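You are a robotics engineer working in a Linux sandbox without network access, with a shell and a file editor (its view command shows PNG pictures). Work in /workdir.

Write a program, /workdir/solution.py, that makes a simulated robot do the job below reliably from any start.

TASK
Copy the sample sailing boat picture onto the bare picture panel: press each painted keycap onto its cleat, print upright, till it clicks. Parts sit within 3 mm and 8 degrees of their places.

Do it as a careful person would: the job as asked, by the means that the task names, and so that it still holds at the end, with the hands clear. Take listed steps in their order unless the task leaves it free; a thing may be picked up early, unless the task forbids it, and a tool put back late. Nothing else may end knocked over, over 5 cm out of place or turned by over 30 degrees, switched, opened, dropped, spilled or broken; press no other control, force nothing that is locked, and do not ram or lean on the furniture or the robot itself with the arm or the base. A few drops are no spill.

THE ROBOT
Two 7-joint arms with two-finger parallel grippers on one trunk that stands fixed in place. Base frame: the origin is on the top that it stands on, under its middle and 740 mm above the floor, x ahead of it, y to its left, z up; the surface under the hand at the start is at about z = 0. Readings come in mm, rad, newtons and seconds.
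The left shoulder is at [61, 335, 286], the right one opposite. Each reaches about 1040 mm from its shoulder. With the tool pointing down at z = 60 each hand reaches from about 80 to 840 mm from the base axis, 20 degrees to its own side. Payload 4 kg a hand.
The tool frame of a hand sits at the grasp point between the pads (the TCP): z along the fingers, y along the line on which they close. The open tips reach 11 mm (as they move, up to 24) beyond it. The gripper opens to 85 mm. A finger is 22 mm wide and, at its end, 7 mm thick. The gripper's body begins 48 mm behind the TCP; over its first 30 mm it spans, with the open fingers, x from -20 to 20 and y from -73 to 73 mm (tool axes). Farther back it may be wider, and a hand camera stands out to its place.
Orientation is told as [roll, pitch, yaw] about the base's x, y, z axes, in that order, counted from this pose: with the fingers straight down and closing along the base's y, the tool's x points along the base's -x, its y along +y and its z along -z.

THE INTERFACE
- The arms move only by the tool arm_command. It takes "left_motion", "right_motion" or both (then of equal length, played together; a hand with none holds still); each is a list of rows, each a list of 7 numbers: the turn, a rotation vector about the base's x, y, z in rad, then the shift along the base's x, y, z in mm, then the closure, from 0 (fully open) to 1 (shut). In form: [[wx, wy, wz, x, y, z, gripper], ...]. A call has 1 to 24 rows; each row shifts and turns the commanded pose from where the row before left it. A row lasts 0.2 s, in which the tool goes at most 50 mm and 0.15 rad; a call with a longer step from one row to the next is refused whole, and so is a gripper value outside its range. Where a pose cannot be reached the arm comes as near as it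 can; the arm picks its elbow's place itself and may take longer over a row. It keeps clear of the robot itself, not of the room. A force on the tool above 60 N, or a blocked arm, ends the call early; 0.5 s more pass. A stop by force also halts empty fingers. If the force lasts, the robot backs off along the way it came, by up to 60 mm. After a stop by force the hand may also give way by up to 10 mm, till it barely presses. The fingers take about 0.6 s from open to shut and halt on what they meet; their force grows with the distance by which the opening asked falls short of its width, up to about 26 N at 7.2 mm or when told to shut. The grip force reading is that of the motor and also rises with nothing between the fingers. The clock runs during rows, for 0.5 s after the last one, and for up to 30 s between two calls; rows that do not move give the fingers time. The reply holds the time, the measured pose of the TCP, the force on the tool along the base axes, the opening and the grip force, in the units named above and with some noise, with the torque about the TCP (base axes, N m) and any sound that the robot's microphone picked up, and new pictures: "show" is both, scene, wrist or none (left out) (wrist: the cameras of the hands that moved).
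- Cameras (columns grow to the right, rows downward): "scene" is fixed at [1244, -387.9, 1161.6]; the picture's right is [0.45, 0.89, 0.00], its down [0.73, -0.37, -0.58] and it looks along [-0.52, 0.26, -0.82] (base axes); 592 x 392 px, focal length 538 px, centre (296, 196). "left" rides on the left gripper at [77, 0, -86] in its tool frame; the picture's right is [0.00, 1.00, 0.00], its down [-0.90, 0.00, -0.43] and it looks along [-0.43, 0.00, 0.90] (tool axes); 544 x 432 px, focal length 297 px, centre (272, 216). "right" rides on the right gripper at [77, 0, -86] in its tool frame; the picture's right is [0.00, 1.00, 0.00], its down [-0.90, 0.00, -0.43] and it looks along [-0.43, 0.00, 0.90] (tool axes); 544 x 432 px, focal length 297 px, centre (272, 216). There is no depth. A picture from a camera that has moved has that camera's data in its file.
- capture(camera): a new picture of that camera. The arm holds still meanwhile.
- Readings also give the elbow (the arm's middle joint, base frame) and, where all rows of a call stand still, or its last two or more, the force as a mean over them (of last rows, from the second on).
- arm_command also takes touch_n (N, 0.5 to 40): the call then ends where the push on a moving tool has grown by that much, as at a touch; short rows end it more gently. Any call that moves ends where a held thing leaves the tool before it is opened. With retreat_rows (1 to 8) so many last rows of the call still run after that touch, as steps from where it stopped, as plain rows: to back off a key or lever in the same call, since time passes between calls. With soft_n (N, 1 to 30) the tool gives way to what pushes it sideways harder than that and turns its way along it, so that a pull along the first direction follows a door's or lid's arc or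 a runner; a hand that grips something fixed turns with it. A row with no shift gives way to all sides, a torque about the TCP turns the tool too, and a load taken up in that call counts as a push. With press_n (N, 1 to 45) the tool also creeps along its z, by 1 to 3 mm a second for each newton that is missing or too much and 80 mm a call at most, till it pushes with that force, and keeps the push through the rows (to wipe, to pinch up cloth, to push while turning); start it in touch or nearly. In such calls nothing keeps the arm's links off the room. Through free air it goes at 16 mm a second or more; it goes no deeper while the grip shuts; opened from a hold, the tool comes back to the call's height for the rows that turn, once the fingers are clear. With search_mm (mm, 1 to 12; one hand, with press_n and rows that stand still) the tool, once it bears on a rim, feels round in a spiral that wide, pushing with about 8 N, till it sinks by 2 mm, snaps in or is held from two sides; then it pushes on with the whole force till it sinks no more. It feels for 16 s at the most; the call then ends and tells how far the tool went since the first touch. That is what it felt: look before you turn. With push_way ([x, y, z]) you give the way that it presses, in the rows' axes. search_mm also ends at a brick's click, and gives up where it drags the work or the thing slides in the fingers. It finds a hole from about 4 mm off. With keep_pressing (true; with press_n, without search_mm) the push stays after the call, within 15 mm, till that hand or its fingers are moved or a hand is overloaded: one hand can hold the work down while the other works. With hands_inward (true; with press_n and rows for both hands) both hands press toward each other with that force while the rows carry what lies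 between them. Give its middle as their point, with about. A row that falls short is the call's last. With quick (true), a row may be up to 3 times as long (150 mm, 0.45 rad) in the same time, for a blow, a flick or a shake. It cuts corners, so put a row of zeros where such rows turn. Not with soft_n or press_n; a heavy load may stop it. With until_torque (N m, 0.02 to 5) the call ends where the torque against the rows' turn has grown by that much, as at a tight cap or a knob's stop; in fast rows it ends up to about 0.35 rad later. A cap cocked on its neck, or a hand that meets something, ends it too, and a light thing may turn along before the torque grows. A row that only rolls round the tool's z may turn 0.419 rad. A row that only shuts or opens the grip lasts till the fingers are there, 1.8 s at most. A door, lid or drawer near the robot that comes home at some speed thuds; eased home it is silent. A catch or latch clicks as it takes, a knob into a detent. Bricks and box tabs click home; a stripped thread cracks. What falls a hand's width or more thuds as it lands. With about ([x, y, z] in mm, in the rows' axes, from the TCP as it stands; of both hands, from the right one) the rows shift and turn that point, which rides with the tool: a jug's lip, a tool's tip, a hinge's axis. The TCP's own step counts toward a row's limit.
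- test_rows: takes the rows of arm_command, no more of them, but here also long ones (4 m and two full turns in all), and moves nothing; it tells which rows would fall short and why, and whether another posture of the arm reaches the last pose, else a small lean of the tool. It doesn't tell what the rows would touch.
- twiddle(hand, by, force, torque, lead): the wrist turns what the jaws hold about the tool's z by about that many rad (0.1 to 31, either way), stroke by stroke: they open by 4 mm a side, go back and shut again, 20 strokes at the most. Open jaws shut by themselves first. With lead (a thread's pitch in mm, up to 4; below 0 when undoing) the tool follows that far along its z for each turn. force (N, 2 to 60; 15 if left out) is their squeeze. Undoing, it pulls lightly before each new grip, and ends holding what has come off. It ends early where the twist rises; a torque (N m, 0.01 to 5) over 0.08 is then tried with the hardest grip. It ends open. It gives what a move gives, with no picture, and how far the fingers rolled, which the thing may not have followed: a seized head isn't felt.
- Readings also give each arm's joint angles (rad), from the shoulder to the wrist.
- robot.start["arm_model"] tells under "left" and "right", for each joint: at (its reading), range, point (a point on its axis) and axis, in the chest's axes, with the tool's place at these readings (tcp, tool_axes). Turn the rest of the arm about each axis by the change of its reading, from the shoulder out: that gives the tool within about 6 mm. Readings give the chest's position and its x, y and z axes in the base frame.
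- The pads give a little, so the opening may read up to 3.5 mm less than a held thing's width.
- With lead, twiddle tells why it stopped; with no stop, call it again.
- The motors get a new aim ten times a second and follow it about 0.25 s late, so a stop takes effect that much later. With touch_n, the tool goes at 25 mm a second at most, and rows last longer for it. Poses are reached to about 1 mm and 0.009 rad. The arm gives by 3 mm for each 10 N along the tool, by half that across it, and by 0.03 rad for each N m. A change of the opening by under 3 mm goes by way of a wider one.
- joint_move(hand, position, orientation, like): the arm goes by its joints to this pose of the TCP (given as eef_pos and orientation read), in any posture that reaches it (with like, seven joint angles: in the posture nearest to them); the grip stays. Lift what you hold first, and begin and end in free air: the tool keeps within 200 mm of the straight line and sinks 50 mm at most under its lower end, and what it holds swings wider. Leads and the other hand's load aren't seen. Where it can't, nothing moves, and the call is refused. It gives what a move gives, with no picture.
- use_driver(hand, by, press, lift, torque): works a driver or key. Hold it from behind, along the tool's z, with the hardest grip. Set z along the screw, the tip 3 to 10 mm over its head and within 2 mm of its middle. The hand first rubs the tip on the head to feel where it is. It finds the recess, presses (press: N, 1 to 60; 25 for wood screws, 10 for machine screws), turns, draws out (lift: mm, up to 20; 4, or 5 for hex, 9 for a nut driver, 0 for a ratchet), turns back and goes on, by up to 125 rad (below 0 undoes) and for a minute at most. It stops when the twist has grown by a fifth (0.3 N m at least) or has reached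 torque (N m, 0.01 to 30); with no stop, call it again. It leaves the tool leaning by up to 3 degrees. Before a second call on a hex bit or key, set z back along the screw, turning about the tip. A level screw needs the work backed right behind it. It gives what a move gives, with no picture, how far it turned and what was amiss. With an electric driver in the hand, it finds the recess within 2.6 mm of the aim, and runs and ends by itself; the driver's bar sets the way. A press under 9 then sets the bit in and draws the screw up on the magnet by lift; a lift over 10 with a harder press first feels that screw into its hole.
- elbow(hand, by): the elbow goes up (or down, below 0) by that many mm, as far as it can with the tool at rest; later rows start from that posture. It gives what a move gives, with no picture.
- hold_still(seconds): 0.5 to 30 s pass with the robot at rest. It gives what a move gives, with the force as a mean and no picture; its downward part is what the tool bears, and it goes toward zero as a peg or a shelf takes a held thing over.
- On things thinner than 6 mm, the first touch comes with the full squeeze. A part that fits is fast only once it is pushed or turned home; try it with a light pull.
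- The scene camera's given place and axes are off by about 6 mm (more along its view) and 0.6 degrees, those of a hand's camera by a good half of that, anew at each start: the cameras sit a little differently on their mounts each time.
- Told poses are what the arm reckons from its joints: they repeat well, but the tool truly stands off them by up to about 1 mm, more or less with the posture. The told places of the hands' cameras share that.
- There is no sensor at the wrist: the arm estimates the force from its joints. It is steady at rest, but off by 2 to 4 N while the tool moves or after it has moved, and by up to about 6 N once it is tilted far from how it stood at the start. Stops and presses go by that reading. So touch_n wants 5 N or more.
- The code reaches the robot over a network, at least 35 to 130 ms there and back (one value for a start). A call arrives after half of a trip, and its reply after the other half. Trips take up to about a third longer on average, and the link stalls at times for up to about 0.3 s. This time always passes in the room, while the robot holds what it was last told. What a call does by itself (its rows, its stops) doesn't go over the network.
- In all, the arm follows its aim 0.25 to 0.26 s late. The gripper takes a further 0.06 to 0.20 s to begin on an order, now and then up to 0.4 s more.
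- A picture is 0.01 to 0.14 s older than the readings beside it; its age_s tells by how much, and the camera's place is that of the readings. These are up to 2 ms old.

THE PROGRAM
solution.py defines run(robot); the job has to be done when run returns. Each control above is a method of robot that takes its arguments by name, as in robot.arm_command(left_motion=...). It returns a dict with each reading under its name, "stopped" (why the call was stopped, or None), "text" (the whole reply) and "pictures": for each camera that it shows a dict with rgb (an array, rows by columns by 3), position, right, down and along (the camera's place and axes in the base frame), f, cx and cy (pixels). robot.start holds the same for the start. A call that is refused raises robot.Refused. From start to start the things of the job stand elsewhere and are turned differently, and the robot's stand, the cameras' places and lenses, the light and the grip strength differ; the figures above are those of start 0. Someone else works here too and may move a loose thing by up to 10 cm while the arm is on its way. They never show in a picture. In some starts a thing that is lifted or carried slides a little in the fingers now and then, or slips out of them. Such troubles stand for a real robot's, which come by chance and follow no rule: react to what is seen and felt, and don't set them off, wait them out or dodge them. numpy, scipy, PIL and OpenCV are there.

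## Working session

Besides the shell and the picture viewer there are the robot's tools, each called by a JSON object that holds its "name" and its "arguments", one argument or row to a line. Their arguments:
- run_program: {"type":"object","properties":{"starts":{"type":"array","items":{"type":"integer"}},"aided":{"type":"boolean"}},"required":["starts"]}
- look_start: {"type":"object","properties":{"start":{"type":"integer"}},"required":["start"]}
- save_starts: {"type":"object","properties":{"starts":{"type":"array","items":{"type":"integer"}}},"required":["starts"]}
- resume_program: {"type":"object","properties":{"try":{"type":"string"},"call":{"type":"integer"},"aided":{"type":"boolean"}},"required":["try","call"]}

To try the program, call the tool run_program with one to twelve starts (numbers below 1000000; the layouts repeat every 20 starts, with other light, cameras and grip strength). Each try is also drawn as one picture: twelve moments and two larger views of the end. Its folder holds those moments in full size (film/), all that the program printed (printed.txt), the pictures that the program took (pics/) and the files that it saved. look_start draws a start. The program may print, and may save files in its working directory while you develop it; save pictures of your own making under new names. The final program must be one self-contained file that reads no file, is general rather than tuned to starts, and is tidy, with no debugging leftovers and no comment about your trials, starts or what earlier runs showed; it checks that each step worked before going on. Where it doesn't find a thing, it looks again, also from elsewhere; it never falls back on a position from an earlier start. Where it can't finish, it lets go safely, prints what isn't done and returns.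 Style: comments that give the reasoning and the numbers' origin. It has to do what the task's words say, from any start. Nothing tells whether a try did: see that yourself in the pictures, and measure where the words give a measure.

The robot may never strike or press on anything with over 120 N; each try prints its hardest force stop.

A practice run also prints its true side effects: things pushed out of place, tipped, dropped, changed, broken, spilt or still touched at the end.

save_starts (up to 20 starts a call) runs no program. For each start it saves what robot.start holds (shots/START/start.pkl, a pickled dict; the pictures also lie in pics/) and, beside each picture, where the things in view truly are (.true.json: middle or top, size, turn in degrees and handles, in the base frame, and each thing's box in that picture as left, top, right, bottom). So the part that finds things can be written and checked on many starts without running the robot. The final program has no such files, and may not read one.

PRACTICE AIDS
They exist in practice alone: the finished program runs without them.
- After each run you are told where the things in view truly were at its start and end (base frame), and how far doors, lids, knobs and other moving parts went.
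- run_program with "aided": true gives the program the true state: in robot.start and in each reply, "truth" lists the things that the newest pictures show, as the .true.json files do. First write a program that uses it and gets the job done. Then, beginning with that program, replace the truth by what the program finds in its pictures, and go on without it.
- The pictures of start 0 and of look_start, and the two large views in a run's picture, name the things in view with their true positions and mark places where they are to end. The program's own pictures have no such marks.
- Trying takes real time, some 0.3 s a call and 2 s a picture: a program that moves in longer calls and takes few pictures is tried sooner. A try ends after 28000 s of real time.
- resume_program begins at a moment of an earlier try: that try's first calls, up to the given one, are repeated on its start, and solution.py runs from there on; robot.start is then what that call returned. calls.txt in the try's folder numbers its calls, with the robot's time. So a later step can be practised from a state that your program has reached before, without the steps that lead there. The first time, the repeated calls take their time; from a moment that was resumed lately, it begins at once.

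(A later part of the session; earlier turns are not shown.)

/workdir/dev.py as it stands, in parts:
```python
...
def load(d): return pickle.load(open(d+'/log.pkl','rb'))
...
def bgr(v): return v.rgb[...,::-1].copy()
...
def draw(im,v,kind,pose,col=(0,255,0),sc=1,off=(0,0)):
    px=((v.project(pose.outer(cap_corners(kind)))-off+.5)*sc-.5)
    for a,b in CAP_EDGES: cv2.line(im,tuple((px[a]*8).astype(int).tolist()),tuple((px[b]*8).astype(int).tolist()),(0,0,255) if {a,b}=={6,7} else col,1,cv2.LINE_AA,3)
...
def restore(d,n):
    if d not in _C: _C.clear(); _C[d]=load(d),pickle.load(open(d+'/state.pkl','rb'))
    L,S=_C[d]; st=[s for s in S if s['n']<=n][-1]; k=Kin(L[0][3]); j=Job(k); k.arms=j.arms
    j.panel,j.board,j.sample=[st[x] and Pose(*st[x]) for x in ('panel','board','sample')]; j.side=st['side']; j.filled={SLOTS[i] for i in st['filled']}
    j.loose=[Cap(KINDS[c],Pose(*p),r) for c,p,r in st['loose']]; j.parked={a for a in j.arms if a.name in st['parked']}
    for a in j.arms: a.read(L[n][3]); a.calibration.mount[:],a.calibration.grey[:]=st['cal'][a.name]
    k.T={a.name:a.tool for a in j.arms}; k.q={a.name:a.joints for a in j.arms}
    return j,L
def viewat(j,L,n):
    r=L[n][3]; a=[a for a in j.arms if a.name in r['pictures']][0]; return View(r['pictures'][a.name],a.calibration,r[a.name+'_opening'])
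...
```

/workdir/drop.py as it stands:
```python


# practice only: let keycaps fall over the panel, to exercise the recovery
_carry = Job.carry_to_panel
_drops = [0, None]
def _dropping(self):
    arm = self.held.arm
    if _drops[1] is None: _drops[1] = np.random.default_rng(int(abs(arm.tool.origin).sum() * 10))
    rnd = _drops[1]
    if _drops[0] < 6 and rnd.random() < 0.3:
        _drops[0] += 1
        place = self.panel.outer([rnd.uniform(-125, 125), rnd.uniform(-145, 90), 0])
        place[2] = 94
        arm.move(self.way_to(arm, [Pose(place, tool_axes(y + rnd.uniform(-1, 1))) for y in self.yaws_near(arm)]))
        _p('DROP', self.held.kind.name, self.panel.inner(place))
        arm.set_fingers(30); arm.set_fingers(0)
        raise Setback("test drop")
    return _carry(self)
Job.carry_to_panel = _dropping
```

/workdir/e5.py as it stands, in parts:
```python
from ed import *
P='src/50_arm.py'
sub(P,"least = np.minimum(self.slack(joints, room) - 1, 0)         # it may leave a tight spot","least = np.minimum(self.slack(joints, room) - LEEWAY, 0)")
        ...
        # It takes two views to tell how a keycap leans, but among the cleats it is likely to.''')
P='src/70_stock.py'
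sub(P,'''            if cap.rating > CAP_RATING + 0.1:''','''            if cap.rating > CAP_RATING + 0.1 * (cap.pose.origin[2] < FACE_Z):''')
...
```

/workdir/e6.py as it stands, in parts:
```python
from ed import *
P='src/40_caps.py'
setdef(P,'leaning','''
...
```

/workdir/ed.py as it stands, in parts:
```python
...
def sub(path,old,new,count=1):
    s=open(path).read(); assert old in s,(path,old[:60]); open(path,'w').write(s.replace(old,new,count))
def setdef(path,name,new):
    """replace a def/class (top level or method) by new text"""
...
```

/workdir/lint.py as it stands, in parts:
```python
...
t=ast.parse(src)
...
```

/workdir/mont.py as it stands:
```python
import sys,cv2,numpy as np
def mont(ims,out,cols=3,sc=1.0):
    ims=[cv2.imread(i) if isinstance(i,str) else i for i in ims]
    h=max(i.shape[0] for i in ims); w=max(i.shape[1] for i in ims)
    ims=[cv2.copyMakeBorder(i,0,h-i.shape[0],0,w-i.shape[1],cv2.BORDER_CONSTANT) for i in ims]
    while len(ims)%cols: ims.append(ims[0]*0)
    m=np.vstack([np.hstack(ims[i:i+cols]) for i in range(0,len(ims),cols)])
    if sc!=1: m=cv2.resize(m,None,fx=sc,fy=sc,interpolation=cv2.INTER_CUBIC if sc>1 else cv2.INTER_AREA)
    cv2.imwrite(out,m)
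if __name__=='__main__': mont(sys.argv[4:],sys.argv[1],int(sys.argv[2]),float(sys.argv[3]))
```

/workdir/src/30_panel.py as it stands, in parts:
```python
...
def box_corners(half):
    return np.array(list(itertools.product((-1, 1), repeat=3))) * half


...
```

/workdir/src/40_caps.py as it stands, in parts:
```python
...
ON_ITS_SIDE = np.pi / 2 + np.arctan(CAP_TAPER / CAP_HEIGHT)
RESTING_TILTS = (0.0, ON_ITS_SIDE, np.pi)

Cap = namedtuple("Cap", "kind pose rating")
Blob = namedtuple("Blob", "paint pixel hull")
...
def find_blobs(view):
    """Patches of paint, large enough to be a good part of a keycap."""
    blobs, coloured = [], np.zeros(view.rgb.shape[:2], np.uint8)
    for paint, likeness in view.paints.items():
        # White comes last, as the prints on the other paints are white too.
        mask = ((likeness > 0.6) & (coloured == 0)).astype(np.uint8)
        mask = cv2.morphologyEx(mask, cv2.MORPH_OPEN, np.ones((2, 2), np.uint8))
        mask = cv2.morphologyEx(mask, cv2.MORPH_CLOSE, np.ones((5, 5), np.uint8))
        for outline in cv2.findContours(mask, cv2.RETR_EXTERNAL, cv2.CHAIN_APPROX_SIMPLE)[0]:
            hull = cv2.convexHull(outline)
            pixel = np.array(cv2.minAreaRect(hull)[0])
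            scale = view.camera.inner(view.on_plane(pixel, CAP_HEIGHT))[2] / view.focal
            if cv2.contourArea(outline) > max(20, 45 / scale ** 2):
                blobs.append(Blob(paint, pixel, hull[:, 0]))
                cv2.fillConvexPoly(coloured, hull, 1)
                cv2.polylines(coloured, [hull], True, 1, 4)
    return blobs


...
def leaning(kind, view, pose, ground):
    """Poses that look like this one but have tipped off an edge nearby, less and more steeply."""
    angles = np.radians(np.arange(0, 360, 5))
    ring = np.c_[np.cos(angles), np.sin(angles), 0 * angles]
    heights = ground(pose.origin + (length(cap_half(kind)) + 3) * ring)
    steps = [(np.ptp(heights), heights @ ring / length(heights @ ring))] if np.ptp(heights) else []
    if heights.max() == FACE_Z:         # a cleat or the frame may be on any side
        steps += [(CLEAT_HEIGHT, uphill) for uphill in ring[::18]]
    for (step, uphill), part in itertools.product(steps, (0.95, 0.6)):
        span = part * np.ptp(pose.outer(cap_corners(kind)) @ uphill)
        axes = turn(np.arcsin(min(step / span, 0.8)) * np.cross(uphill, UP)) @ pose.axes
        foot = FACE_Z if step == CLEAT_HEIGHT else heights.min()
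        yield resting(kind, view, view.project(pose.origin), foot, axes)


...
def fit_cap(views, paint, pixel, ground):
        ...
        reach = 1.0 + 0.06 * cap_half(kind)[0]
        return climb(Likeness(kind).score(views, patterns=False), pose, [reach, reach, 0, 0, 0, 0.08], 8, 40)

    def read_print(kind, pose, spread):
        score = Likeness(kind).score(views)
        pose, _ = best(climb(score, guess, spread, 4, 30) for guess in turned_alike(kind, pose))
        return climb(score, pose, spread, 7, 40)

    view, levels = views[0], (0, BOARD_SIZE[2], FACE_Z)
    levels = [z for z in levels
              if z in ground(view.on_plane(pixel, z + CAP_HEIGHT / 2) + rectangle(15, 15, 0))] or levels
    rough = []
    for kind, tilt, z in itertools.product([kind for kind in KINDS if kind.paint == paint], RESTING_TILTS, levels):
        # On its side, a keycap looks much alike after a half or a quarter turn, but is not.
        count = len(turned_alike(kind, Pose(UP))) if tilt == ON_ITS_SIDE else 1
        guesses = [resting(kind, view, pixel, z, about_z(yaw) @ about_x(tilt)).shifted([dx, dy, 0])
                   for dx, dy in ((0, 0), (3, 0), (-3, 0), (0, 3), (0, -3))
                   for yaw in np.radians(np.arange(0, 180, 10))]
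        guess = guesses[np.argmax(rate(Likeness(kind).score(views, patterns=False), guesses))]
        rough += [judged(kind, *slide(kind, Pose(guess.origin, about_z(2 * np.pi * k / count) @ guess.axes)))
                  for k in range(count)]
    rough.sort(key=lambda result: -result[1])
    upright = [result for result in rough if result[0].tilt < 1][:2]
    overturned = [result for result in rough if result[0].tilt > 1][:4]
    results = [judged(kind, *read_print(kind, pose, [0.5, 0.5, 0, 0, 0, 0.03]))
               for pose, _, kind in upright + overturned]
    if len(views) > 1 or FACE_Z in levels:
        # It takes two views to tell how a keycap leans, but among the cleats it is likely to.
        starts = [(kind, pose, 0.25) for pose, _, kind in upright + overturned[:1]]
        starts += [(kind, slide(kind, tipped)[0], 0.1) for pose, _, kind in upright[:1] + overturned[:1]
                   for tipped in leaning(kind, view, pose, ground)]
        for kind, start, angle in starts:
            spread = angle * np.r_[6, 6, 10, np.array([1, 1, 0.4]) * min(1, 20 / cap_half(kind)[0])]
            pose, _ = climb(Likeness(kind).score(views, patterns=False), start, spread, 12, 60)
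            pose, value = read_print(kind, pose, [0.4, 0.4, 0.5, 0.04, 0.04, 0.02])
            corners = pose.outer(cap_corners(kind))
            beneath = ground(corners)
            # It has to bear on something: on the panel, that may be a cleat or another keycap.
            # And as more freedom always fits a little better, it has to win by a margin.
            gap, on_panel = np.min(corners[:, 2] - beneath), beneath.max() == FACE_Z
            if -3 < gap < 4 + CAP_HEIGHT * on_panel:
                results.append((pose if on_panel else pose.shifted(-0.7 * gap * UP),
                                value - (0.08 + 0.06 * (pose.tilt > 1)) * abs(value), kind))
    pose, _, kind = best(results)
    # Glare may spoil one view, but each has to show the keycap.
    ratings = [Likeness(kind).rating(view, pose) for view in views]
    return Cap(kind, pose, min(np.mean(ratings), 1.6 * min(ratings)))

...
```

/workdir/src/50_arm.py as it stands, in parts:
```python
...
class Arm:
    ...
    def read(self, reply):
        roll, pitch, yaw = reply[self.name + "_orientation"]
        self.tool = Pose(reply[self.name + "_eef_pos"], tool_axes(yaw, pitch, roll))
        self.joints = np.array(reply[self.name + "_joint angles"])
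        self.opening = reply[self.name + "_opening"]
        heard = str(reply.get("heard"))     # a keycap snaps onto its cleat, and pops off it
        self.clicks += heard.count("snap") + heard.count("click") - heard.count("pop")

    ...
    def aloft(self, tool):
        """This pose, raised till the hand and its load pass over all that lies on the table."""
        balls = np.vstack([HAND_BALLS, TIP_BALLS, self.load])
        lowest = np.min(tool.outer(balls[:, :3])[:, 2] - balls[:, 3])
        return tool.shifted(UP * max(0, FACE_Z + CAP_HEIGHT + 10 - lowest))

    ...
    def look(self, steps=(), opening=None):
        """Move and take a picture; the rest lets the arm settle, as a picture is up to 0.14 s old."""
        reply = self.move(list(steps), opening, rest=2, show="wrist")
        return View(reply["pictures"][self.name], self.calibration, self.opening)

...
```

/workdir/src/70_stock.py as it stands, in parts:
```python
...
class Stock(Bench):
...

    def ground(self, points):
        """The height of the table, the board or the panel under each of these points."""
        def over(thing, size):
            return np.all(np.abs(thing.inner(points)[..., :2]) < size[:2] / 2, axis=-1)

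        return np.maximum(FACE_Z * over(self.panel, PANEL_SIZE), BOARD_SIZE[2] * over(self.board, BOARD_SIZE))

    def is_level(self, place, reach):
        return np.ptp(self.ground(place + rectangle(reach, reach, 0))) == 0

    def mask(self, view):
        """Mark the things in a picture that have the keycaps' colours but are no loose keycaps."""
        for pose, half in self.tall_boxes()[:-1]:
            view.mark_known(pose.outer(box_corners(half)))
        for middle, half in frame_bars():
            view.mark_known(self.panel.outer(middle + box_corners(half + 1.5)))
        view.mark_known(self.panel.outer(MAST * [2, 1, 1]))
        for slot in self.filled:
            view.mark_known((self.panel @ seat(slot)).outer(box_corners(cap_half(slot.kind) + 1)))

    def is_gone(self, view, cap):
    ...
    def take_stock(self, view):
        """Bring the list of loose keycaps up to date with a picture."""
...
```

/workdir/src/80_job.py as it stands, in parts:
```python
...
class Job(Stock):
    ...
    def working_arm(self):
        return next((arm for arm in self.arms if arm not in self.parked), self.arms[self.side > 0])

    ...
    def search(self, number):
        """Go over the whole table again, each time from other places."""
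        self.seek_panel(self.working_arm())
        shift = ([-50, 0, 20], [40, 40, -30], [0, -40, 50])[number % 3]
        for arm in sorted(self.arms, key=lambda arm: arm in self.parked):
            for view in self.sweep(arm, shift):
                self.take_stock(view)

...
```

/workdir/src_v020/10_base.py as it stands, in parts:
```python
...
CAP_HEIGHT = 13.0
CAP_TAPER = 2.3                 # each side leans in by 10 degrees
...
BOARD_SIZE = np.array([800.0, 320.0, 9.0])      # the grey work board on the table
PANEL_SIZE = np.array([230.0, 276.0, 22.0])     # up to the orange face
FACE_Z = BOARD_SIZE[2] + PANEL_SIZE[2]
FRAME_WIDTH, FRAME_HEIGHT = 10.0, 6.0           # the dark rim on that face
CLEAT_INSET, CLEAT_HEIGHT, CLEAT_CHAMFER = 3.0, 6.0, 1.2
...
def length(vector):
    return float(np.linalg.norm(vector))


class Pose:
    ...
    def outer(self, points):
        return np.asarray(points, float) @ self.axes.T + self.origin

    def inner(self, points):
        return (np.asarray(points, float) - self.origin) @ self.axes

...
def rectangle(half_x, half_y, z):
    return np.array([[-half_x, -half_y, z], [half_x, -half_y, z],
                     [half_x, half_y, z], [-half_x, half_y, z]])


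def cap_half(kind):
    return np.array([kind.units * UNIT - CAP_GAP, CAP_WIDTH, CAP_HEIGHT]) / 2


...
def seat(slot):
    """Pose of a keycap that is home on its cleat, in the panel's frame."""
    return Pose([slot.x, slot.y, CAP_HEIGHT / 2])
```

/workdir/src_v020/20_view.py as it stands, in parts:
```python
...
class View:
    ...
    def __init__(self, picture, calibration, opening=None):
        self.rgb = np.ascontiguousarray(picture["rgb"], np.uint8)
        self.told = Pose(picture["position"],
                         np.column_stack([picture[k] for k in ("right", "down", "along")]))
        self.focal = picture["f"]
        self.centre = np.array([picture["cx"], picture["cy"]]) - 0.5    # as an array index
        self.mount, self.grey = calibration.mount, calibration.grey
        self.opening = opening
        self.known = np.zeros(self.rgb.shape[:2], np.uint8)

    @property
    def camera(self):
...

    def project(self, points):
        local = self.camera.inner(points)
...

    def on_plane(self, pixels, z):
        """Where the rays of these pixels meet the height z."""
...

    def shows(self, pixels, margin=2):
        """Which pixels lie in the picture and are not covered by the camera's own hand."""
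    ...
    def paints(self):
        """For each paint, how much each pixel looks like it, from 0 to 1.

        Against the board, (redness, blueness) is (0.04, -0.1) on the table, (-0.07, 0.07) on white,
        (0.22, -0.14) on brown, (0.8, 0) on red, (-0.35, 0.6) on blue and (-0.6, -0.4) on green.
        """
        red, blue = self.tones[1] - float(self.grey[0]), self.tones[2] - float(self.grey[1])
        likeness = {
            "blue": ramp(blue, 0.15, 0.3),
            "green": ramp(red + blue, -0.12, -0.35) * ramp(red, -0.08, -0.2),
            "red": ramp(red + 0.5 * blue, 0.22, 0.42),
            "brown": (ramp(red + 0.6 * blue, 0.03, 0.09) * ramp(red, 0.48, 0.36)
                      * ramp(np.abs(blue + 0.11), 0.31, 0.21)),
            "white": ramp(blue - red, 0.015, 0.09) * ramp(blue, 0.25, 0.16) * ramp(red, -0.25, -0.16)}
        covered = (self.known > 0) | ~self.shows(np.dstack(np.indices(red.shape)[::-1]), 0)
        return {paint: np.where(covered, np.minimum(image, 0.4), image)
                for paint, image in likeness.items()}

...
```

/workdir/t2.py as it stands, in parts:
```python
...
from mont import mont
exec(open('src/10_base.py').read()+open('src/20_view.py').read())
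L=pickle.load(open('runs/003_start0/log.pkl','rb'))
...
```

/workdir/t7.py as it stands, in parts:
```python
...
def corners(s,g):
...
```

```bash
cd /workdir; rm -rf runs/019_start{0,3} runs/020_start{26,36,24} runs/011*; python - <<'EOF'
exec(open('dev.py').read())
d='runs/021_start34'; L=load(d); N=[i for i,l in enumerate(L) if l[0]=='look_down'][:3]
for n in N:
  for pre in (0,1):
    j,L=restore(d,n); j.loose=[]; v=viewat(j,L,n)
    if pre: v.paints
    j.take_stock(v); print(n,'cached' if pre else 'fresh',len(j.loose))
EOF
n=$(grep -n "seen_on brown X@-70" runs/021_start45/trace.txt | cut -d: -f1); sed -n "$((n-17)),$((n))p" runs/021_start45/trace.txt | grep -v " feel " | cut -c1-170; for s in 34 38 45 51 59 42; do echo == $s; grep -A7 "DROP\|left the tool;.*None" runs/021_start$s/trace.txt | grep -v "SETBACK in mount\|recover\|swing\| feel \|^--\|identify 2" | cut -c8-150; done | head -150
```

```text
57 fresh 1
57 cached 2
80 fresh 3
80 cached 7
112 fresh 2
112 cached 4
1042.3 #321 SETBACK in study no arm gets a view of [489. 342.   6.]
1045.9 #323 recover left [619.5  45.4 181.6] F [-1.  -0.3 -0.8] open 85.3 [-8.2  0.1  0. ]
1048.1 #324 identify 1 brown X [727.1  29.8  15.5] yaw -126 tilt 0 r 0.77
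1053.3 #326 swing left True [0.1 0.1 0.  1.2 0.  0.8 2.5]
1058.0 #328 identify 2 brown X [726.4  29.7  15.5] yaw 52 tilt 0 r 0.68
1058.0 #328 study (brown X [726.4  29.7  15.5] yaw 52 tilt 0 r 0.68, (right, hold [-127.6   11.5    0. ] w 18 open 32 cost 0.20 grip [-2.  -0.  21.9], True))
1066.1 #332 pick right [724.2  27.5  48.2] F [ 0.4  0.5 -3.8] open 16.4
1069.3 #333 track_panel True [520.5  70. ] -0.05
1069.3 #333 fit_held [-1.3  0.  21.9] zx 11.4 -> ([-1.1  0.  21.9] zx 10.8, 0.62) TRUE [-0.1  0.8 21.2] tilt 2
1076.9 #339 touch_down (0, 0) h 0.7 right [446.9  26.8  60.2] F [0.1 0.5 1.1] open 16.4
1085.7 #345    ! press  snap
1086.5 #346 press brown X@-70,-44 True h 0.1
1087.8 #347 track_panel True [520.5  70.1] -0.04
1087.8 #347 seen_on brown X@-70,-44 off [-0.4 -0.5  0. ] r 0.53
== 34
#260 DROP green Tab [-101.3  -45.3   63. ]
#265 identify 1 green Tab [575.5 -24.5  36.1] yaw -81 tilt 4 r 0.78
#267 study (green Tab [575.3 -23.6  37.5] yaw -81 tilt 0 r 0.71, (right, hold [9.1 0.  0. ] w 28 open 42 cost 0.00 grip [ 0.   0.  25.3], False
#455 DROP blue Back [  40.5 -126.2   63. ]
#460 identify 1 blue Back [433.3  33.2  41.8] yaw 62 tilt 16 r 0.54
#463 study (blue Back [434.2  31.5  43.5] yaw 62 tilt 178 r 0.70, (left, hold [-27.3 -20.1  -1. ] w 37 open 51 cost 0.14 grip [ 1.1  0.  22.2],
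#589 DROP red Caps [  8.1 -21.2  63. ]
#593 SETBACK in study no arm gets a view of [ 499. -317.    8.]
#595 SETBACK in study no arm gets a view of [ 570. -325.    8.]
#598 identify 1 blue Back [526.1 226.5   7.7] yaw -163 tilt 100 r 0.88
== 38
#64 DROP red R [-84.9 -93.   63. ]
#69 identify 1 red R [454.3 -17.2  37.5] yaw 11 tilt 0 r 0.59
#71 study (red R [454.4 -18.6  39. ] yaw 100 tilt 23 r 0.77, (left, hold [100.3  11.5   0.7] w 18 open 32 cost 0.20 grip [ 1.1 -0.1 26.3], True
#144 DROP red Caps [-2.  11.2 63. ]
#149 identify 1 red Caps [520.6  84.5  44.6] yaw -51 tilt 2 r 0.55
#152 study (red Caps [521.2  84.5  42.6] yaw -51 tilt 2 r 0.59, (left, hold [129.1   0.   -1.5] w 18 open 32 cost 0.01 grip [ 0.1  0.  21.2], T
#179    ! mount stopped in row 12 (left hand): the held thing left the tool; the commanded pose is now the measured one None
#182 identify 1 green Tab [309.9  58.3  15.5] yaw 80 tilt 0 r 0.85
#190 study (green Tab [309.7  58.3  15.5] yaw 80 tilt 0 r 0.83, (left, hold [-99.9   0.    0. ] w 18 open 32 cost 0.00 grip [ 0.   0.  21.2], T
#376 DROP blue Back [ 66.4 -76.3  63. ]
#381 identify 1 blue Back [586.4  -2.1  37.5] yaw -123 tilt 0 r 0.78
#383 study (blue Back [586.6  -2.3  37.5] yaw -122 tilt 0 r 0.82, (right, hold [58.  0.  0.] w 18 open 23 cost 0.00 grip [ 0.   0.  25.7], True
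#416 DROP blue Back [ 97.4 -38.3  63. ]
#423 identify 1 blue Back [612.3  32.9  38.7] yaw 72 tilt 100 r 0.71
#425 study (blue Back [612.   32.8  38.7] yaw -108 tilt 100 r 0.70, (right, hold [162.1   0.    0. ] w 37 open 51 cost 0.00 grip [ 0.1  0.  22.
#519    ! set_down stopped in row 7 (right hand): the held thing left the tool; the commanded pose is now the measured one None
#519 SETBACK in set_down the right arm stopped: stopped in row 7 (right hand): the held thing left the tool; the commanded pose is now the meas
#522 identify 1 brown X [699.7 -44.2  15.5] yaw 102 tilt 0 r 0.76
#524 study (brown X [699.4 -43.8  15.5] yaw 102 tilt 0 r 0.70, (right, hold [101.8   0.    0. ] w 18 open 32 cost 0.00 grip [ 0.   0.  21.2], T
#561 DROP white W [-93.4 -59.9  63. ]
#566 identify 1 white Enter [746.7  94.4  15.5] yaw 56 tilt 0 r 0.86
#567 study (white Enter [746.6  94.5  15.5] yaw 55 tilt 0 r 0.80, (left, hold [ 55.4 -11.5   0. ] w 18 open 32 cost 0.20 grip [ 2.   0.  21.9],
== 45
#59 DROP brown X [ 123.8 -135.8   63. ]
#64 identify 1 red R [230.6 -82.5  15.5] yaw 71 tilt 0 r 0.78
#65 study (red R [230.8 -82.5  15.5] yaw 72 tilt 0 r 0.73, (left, hold [72.1  0.   0. ] w 18 open 32 cost 0.00 grip [ 0.   0.  21.2], True))
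#362 DROP brown space bar [ 75.9 -61.1  63. ]
#367 identify 1 brown space bar [617.3  17.3  43.8] yaw 90 tilt 9 r 0.41
#369 study (brown space bar [617.3   5.7  41. ] yaw -91 tilt 113 r 0.53, (right, hold [-90.7   0.   23. ] w 13 open 18 cost 0.00 grip [-0.  -1.
#588 DROP blue Back [-119.8   47.5   63. ]
#593 identify 1 blue Back [340.2  82.6  15.5] yaw -179 tilt 180 r 0.86
#597 study (blue Back [340.2  82.7  15.5] yaw 1 tilt 180 r 0.79, (right, hold [91.5 37.2  0. ] w 37 open 51 cost 0.26 grip [-3.2 -0.  23.9], Fa
#740 DROP blue Back [-33.7  44.5  63. ]
#745 identify 1 blue Back [461.8 110.6  37.5] yaw 126 tilt 180 r 0.82
#749 study (blue Back [463.  111.   37.5] yaw -54 tilt 180 r 0.59, (left, hold [ 36.1 -37.2   0. ] w 37 open 51 cost 0.26 grip [ 5.9 -0.  27.5]
#782 DROP brown X [  69.9 -125.7   63. ]
#788 set_down right [ 525.4 -229.2   48.7] F [ 0.1 -0.8 -1.5] open 12.0 [-54.3  -0.1   0.1]
== 51
#37 DROP white W [33.2 36.3 63. ]
#42 identify 1 white W [587.5  14.6  41.9] yaw -179 tilt 20 r 0.70
#44 study (white W [587.2  14.6  41.1] yaw -180 tilt 22 r 0.52, (left, hold [173.9 -18.5  23.4] w 18 open 32 cost 0.31 grip [ 4.3 -1.7 26.2], T
#73 DROP red Caps [ -53.4 -115.2   63. ]
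#78 identify 1 red Caps [457.7 -98.2  37.5] yaw 157 tilt 0 r 0.61
#82 study (red Caps [459.8 -98.7  42.8] yaw 156 tilt 3 r 0.56, (left, hold [-23.7   0.    2.6] w 18 open 32 cost 0.00 grip [-0.   0.  21.2], Tr
#87 DROP red Caps [ 81.7 -13.1  63. ]
#92 identify 1 red Caps [601.2   0.8  38.2] yaw -131 tilt 19 r 0.80
#98 study (red Caps [600.8   0.3  41.6] yaw -132 tilt 21 r 0.66, (right, hold [49.2  0.  20.9] w 18 open 23 cost 0.18 grip [-4.6 -0.5 22.4], Tr
#103 DROP red Caps [ 42.8 -73.6  63. ]
#108 identify 1 red Caps [570.5 -59.1  39.1] yaw -126 tilt 18 r 0.76
#110 study (red Caps [569.7 -58.5  39.4] yaw -126 tilt 20 r 0.65, (right, hold [54.4  0.  19.7] w 18 open 23 cost 0.02 grip [-0.2 -1.  24. ], T
#218 DROP blue Back [-43.2 -13.   63. ]
#223 identify 1 blue Back [424.4  16.9  38.7] yaw 92 tilt 100 r 0.71
#227 study (blue Back [424.6  17.5  39.6] yaw 92 tilt 103 r 0.48, (right, hold [-178.5  -37.2    0.2] w 37 open 46 cost 0.26 grip [ 2.6 -0.  22
#271 DROP blue Back [ 32.  -75.1  63. ]
#276 identify 1 blue Back [554.1 -60.5  37.5] yaw 75 tilt 0 r 0.76
#280 study (blue Back [554.5 -58.4  44.5] yaw 74 tilt 3 r 0.78, (right, hold [74.3  0.  -3.2] w 18 open 32 cost 0.01 grip [ 0.2  0.  21.2], Tru
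== 59
#144 DROP red R [ 97.8 -22.3  63. ]
#149 identify 1 red R [437.5 -47.   36.7] yaw 53 tilt 13 r 0.73
#153 study (red R [436.5 -47.7  38.7] yaw 52 tilt 12 r 0.56, (right, hold [51.3  0.   6.1] w 18 open 32 cost 0.18 grip [ 0.4 -0.5 25.6], True))
#226 DROP green Tab [89.5 33.  63. ]
#231 identify 1 green Tab [ 422.7 -105.    37.5] yaw -92 tilt 0 r 0.47
#233 study (green Tab [ 422.8 -103.2   41.9] yaw -91 tilt 1 r 0.51, (right, hold [-90.9   0.    1. ] w 18 open 32 cost 0.00 grip [-0.1  0.  21.
#263 DROP red Caps [-90.3  41.1  63. ]
#268 identify 1 red Caps [ 604.8 -129.4   38.7] yaw 118 tilt 100 r 0.76
#271 study (red Caps [ 604.7 -129.2   39.7] yaw -63 tilt 101 r 0.64, (left, hold [ 27.4 -37.2  -0.2] w 37 open 51 cost 0.26 grip [ 1.8  0.  22.
#288 DROP red Caps [  31.1 -108.6   63. ]
#293 identify 1 red Caps [504.2  50.6  37.5] yaw -180 tilt 180 r 0.64
#295 study (red Caps [504.7  53.   37.5] yaw -180 tilt 180 r 0.47, (left, hold [-89.8  45.8   0. ] w 37 open 51 cost 0.32 grip [-4.2  0.  24.3]
#318 DROP blue Back [73.2 20.6 63. ]
#323 identify 1 blue Back [ 442.9 -108.2   37.5] yaw 101 tilt 180 r 0.87
#325 study (blue Back [ 443.5 -108.8   37.5] yaw -78 tilt 180 r 0.73, (left, hold [ 11.9 -37.2   0. ] w 37 open 42 cost 0.26 grip [ 3.2 -0.  23
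#397 DROP red Caps [ 56.5 -11.9  63. ]
#402 identify 1 red Caps [473.6 -53.4  43.9] yaw 89 tilt 15 r 0.41
#404 SETBACK in study the red Caps is not where it was seen
== 42
#109 DROP red R [-55.8  78.1  63. ]
#114 identify 1 red R [ 534.5 -148.7   37.5] yaw 40 tilt 0 r 0.69
#117 study (red R [ 534.6 -148.6   37.5] yaw 41 tilt 0 r 0.72, (right, hold [40.8  0.   0. ] w 18 open 32 cost 0.00 grip [ 0.   0.  21.2], True
#122 DROP red R [-114.4   54.6   63. ]
#130 identify 1 brown X [241.3 241.    6.5] yaw -54 tilt 0 r 0.72
#131 study (brown X [241.3 240.9   6.5] yaw -54 tilt 0 r 0.69, (right, hold [-54.3   0.    0. ] w 18 open 32 cost 0.00 grip [ 0.   0.  21.2], T
#136 DROP brown X [ 116.3 -106.3   63. ]
#141 identify 1 white W [697.5 -53.6  15.5] yaw 88 tilt 0 r 0.85
#142 study (white W [697.6 -53.8  15.5] yaw 88 tilt 0 r 0.80, (right, hold [-91.6   0.    0. ] w 18 open 32 cost 0.00 grip [ 0.   0.  21.2], Tr
#171 DROP brown Shift [  89.9 -117.4   63. ]
#176 identify 1 brown Shift [392.   49.3  38.6] yaw 178 tilt 6 r 0.49
#178 study (brown Shift [392.1  49.5  40.2] yaw 178 tilt 5 r 0.49, (right, hold [178.1   0.    1. ] w 18 open 32 cost 0.05 grip [-0.8 -0.1 24.1
#235 DROP brown Shift [-42.  -73.1  63. ]
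#242 identify 1 white Enter [ 161.3 -102.7   15.5] yaw -32 tilt 0 r 0.76
#253 DROP white Enter [ 64.8 -77.1  63. ]
#258 identify 1 white Enter [416.8  -2.5  41.1] yaw -36 tilt 21 r 0.75
#262 study (white Enter [416.6  -2.5  40.7] yaw -35 tilt 22 r 0.76, (left, hold [-35.1   0.   21.8] w 18 open 23 cost 0.31 grip [-8.7 -1.7 25.2
#563    ! mount stopped in row 11 (left hand): the held thing left the tool; the commanded pose is now the measured one None
#566 identify 1 white Enter [822.9 -30.7  15.5] yaw -43 tilt 0 r 0.67
#570 study (white Enter [823.4 -30.7  15.5] yaw -43 tilt 0 r 0.64, (left, hold [-42.8 -28.6   0. ] w 18 open 32 cost 0.50 grip [ 5.9 -0.  22.4]
```

```bash
cd /workdir
cat > e7.py <<'EOF'
from ed import *
P='src/20_view.py'
sub(P,"        self.known = np.zeros(self.rgb.shape[:2], np.uint8)\n","")
sub(P,'''        covered = (self.known > 0) | ~self.shows(np.dstack(np.indices(red.shape)[::-1]), 0)
        return {paint: np.where(covered, np.minimum(image, 0.4), image)
                for paint, image in likeness.items()}''','''        free = self.shows(np.dstack(np.indices(red.shape)[::-1]), 0)
        return {paint: np.where(free, image, np.minimum(image, 0.4)) for paint, image in likeness.items()}''')
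setdef(P,'mark_known','''
    def mark_known(self, corners, paints=None, ceiling=0.4):
        """Tone paints down where a known convex thing shows, so that it isn't taken for a loose keycap."""
        ahead = corners[self.camera.inner(corners)[:, 2] > 5]
        if len(ahead) > 2:
            limit = np.ones(self.rgb.shape[:2], np.float32)
            cv2.fillConvexPoly(limit, cv2.convexHull(self.project(ahead).round().astype(np.int32)), ceiling)
            for paint in paints or self.paints:
                self.paints[paint] = np.minimum(self.paints[paint], limit)
''')
P='src/70_stock.py'
sub(P,'''        for slot in self.filled:
            view.mark_known((self.panel @ seat(slot)).outer(box_corners(cap_half(slot.kind) + 1)))
''','''        # A mounted keycap is also white by print or glare and brown by the panel's glow. A fallen
        # one may lie on top of it, so there the paint is only kept from making a patch.
        for slot in self.filled:
            view.mark_known((self.panel @ seat(slot)).outer(box_corners(cap_half(slot.kind) + [1, 1, 0])),
                            (slot.kind.paint, "white", "brown"), PATCH_LIKENESS - 0.01)
''')
setdef(P,'ground','''
    def ground(self, points):
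        """The height of the table, the board, the panel or a mounted keycap under each of these points."""
        def over(thing, half):
            return np.all(np.abs(thing.inner(points)[..., :2]) < half[:2], axis=-1)

        heights = [BOARD_SIZE[2] * over(self.board, BOARD_SIZE / 2), FACE_Z * over(self.panel, PANEL_SIZE / 2)]
        heights += [PICTURE_Z * over(self.panel @ seat(slot), cap_half(slot.kind) - CAP_TAPER)
                    for slot in self.filled]
        return np.max(heights, axis=0)
''')
sub('src/10_base.py',"FRAME_WIDTH, FRAME_HEIGHT =","PICTURE_Z = FACE_Z + CAP_HEIGHT                 # the tops of the mounted keycaps\nFRAME_WIDTH, FRAME_HEIGHT =")
sub('src/50_arm.py',"FACE_Z + CAP_HEIGHT + 10","PICTURE_Z + 10")
P='src/40_caps.py'
sub(P,"likeness > 0.6)","likeness > PATCH_LIKENESS)")
sub(P,"RESTING_TILTS = (0.0, ON_ITS_SIDE, np.pi)\n","RESTING_TILTS = (0.0, ON_ITS_SIDE, np.pi)\nPATCH_LIKENESS = 0.6\n")
sub(P,"if heights.max() == FACE_Z: ","if heights.max() >= FACE_Z: ")
sub(P,'''    view, levels = views[0], (0, BOARD_SIZE[2], FACE_Z)
    levels = [z for z in levels
              if z in ground(view.on_plane(pixel, z + CAP_HEIGHT / 2) + rectangle(15, 15, 0))] or levels
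''','''    view, levels = views[0], (0, BOARD_SIZE[2], FACE_Z, PICTURE_Z)
    around = np.vstack([rectangle(15, 15, 0), rectangle(5, 5, 0)])
    levels = [z for z in levels if z in ground(view.on_plane(pixel, z + CAP_HEIGHT / 2) + around)] or levels
''')
sub(P,"or FACE_Z in levels:","or levels[-1] >= FACE_Z:")
sub(P,"beneath.max() == FACE_Z","beneath.max() >= FACE_Z")
EOF
python e7.py; python lint.py; cat > t28.py <<'EOF'
# after each drop: is the lost cap listed from the recover picture?
exec(open('dev.py').read())
import re
ims=[]
for d in sorted(glob.glob(sys.argv[1])):
    for line in open(d+'/trace.txt'):
        if not('DROP' in line or ('left the tool' in line and '!' in line)): continue
        n0=int(re.search(r'#(\d+)',line)[1]); j,L=restore(d,n0)
        n=next((i for i in range(n0+1,min(n0+12,len(L))) if L[i][0]=='recover' and L[i][3].get('pictures')),None)
        if n is None: continue
        h=j.working_arm().tool.origin; j,L=restore(d,n); v=viewat(j,L,n); j.loose=[]; j.take_stock(v)
        near=[c for c in j.loose if c.pose.origin[2]>FACE_Z or length((c.pose.origin-h)[:2])<60]
        tr=[t for t in L[n][3]['truth'][1:] if (t['centre'][2]>30 or length((t['centre']-h)[:2])<60) and all(length(j.panel.inner(t['centre'])-seat(s).origin)>4 for s in j.filled)]
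        ok=tr and all(any(length(c.pose.origin-t['centre'])<9 for c in near) for t in tr) and len(near)<=len(tr)
        if not ok:
            print(d[5:],n,line.split('DROP')[-1][:12].strip(),[(c.kind.name,c.pose.origin.round(),round(c.rating,2)) for c in near],[(t['centre'],t['tilt']) for t in tr])
            im=bgr(v); [draw(im,v,c.kind,c.pose) for c in j.loose]; cv2.putText(im,'%s #%d'%(d[5:],n),(104,36),0,.5,(255,255,255),2)
            if not near or tr: ims.append(im[20:330,100:450])
ims+=[ims[0]*0]*(-len(ims)%4); cv2.imwrite('m.png',np.vstack([np.hstack(ims[i:i+4]) for i in range(0,len(ims),4)]))
EOF
python t28.py 'runs/02[01]*' | sed 's/np.float64//g; s/array//g'
```

```text
undefined []
attr undefined ['EDGE_STEPS', 'PRINT_WORTH', 'EDGE_WORTH']
once only ['__matmul__']
long lines 11 max 117
020_start30 364 795.8 #362 [('white W', ([734.,  -9.,  16.]), (0.57))] []
020_start33 152 384.6 #150 [] []
020_start39 55 199.9 #53 [('white W', ([385., -43.,  17.]), (0.65))] [([564.0, -7.0, 42.0], 25)]
021_start34 264 green Tab [ [('green Tab', ([575., -24.,  38.]), (0.75))] []
021_start34 593 red Caps [ [] [([484.0, -49.0, 50.0], 85)]
021_start38 181 533.8 #179 [] []
021_start38 565 white W [-9 [] []
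021_start42 113 red R [-55. [('red R', ([ 534., -149.,   38.]), (0.62))] []
021_start42 126 red R [-114 [] [([631.0, -153.0, 16.0], 0)]
021_start42 140 brown X [ 1 [('green Tab', ([335.,  -8.,  15.]), (0.75)), ('brown X', ([345.,  34.,  16.]), (0.47))] [([345.0, 34.0, 16.0], 180)]
021_start42 239 brown Shift [] []
021_start42 565 1845.1 #563 [('red R', ([513.,  48.,  41.]), (0.31))] []
021_start45 63 brown X [ 1 [] []
021_start45 592 blue Back [ [] []
021_start59 148 red R [ 97. [('red R', ([437., -47.,  38.]), (0.69))] []
021_start59 230 green Tab [ [('green Tab', ([ 423., -104.,   38.]), (0.46))] []
```

View /workdir/m.png

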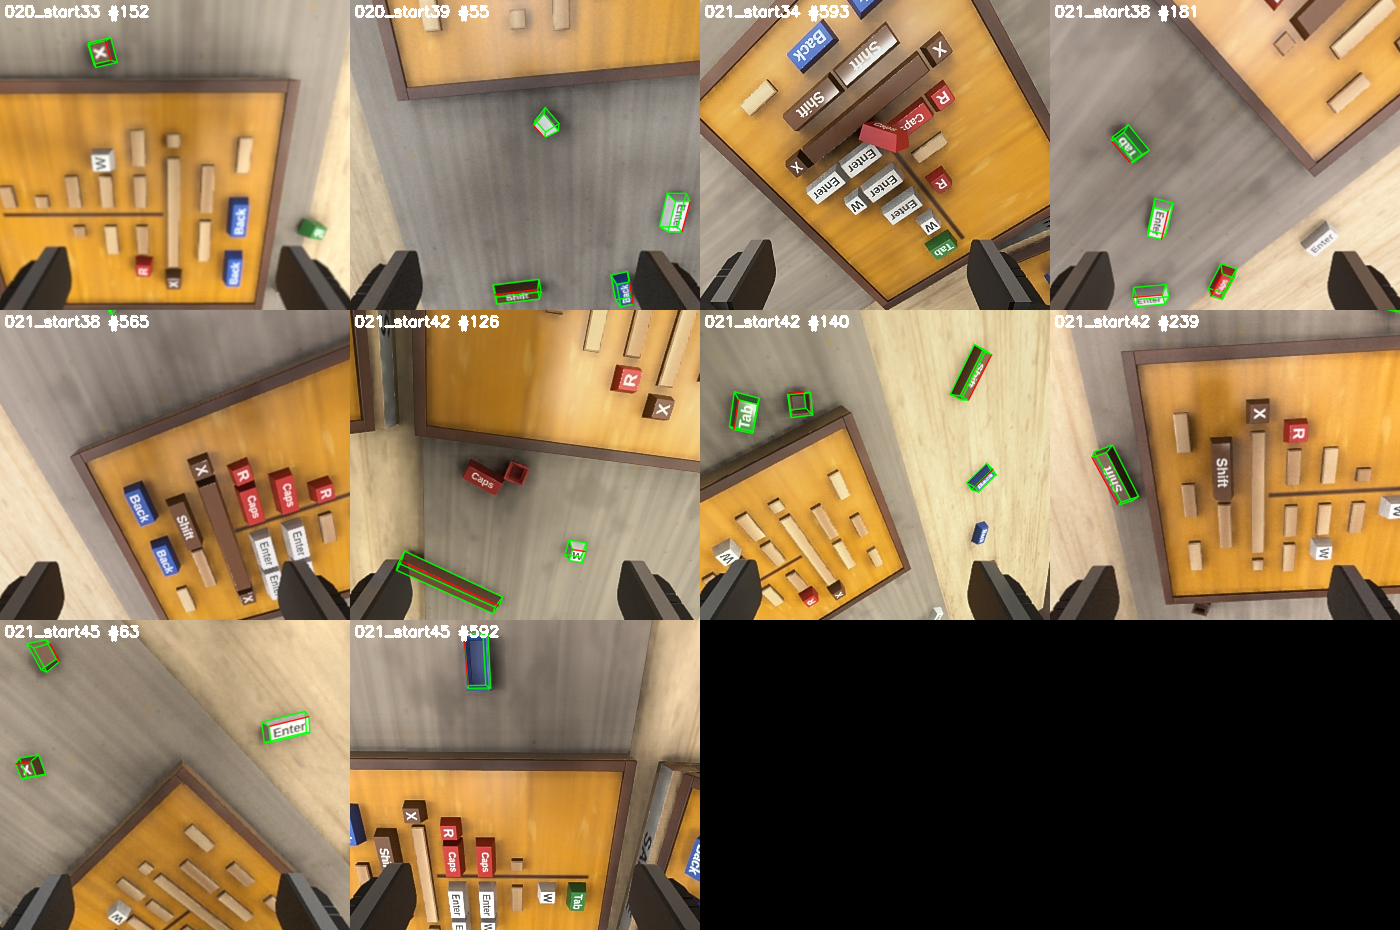

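```bash
cd /workdir && ls && wc -l src/*.py
```

```text
__pycache__
a.txt
b.txt
build.sh
calls.py
cases.pkl
col.pkl
collect.py
dev.py
devlog.py
drop.py
e1.py
e2.py
e3.py
e4.py
e5.py
e6.py
e7.py
ed.py
few.py
fit0.pkl
fit4.pkl
held.py
held11.pkl
jm.py
kin0.py
lib0.py
lint.py
m.png
m0.png
m1.py
m4.png
mont.py
o0.txt
o1.txt
pics
pv.py
rect.py
runs
shots
solution.py
src
src_v020
start0
survey.py
t1.py
t10.py
t11.py
t12.py
t13.py
t14.py
t15.py
t16.py
t17.py
t18.py
t19.py
t2.py
t20.py
t21.py
t22.py
t23.py
t24.py
t25.py
t26.py
t27.py
t28.py
t3.py
t4.py
t5.py
t6.py
t7.py
t8.py
t9.py
   167 src/10_base.py
   198 src/20_view.py
    52 src/25_search.py
   114 src/30_panel.py
   283 src/40_caps.py
   290 src/50_arm.py
    85 src/55_hold.py
   259 src/60_bench.py
   135 src/70_stock.py
   398 src/80_job.py
  1981 total
```

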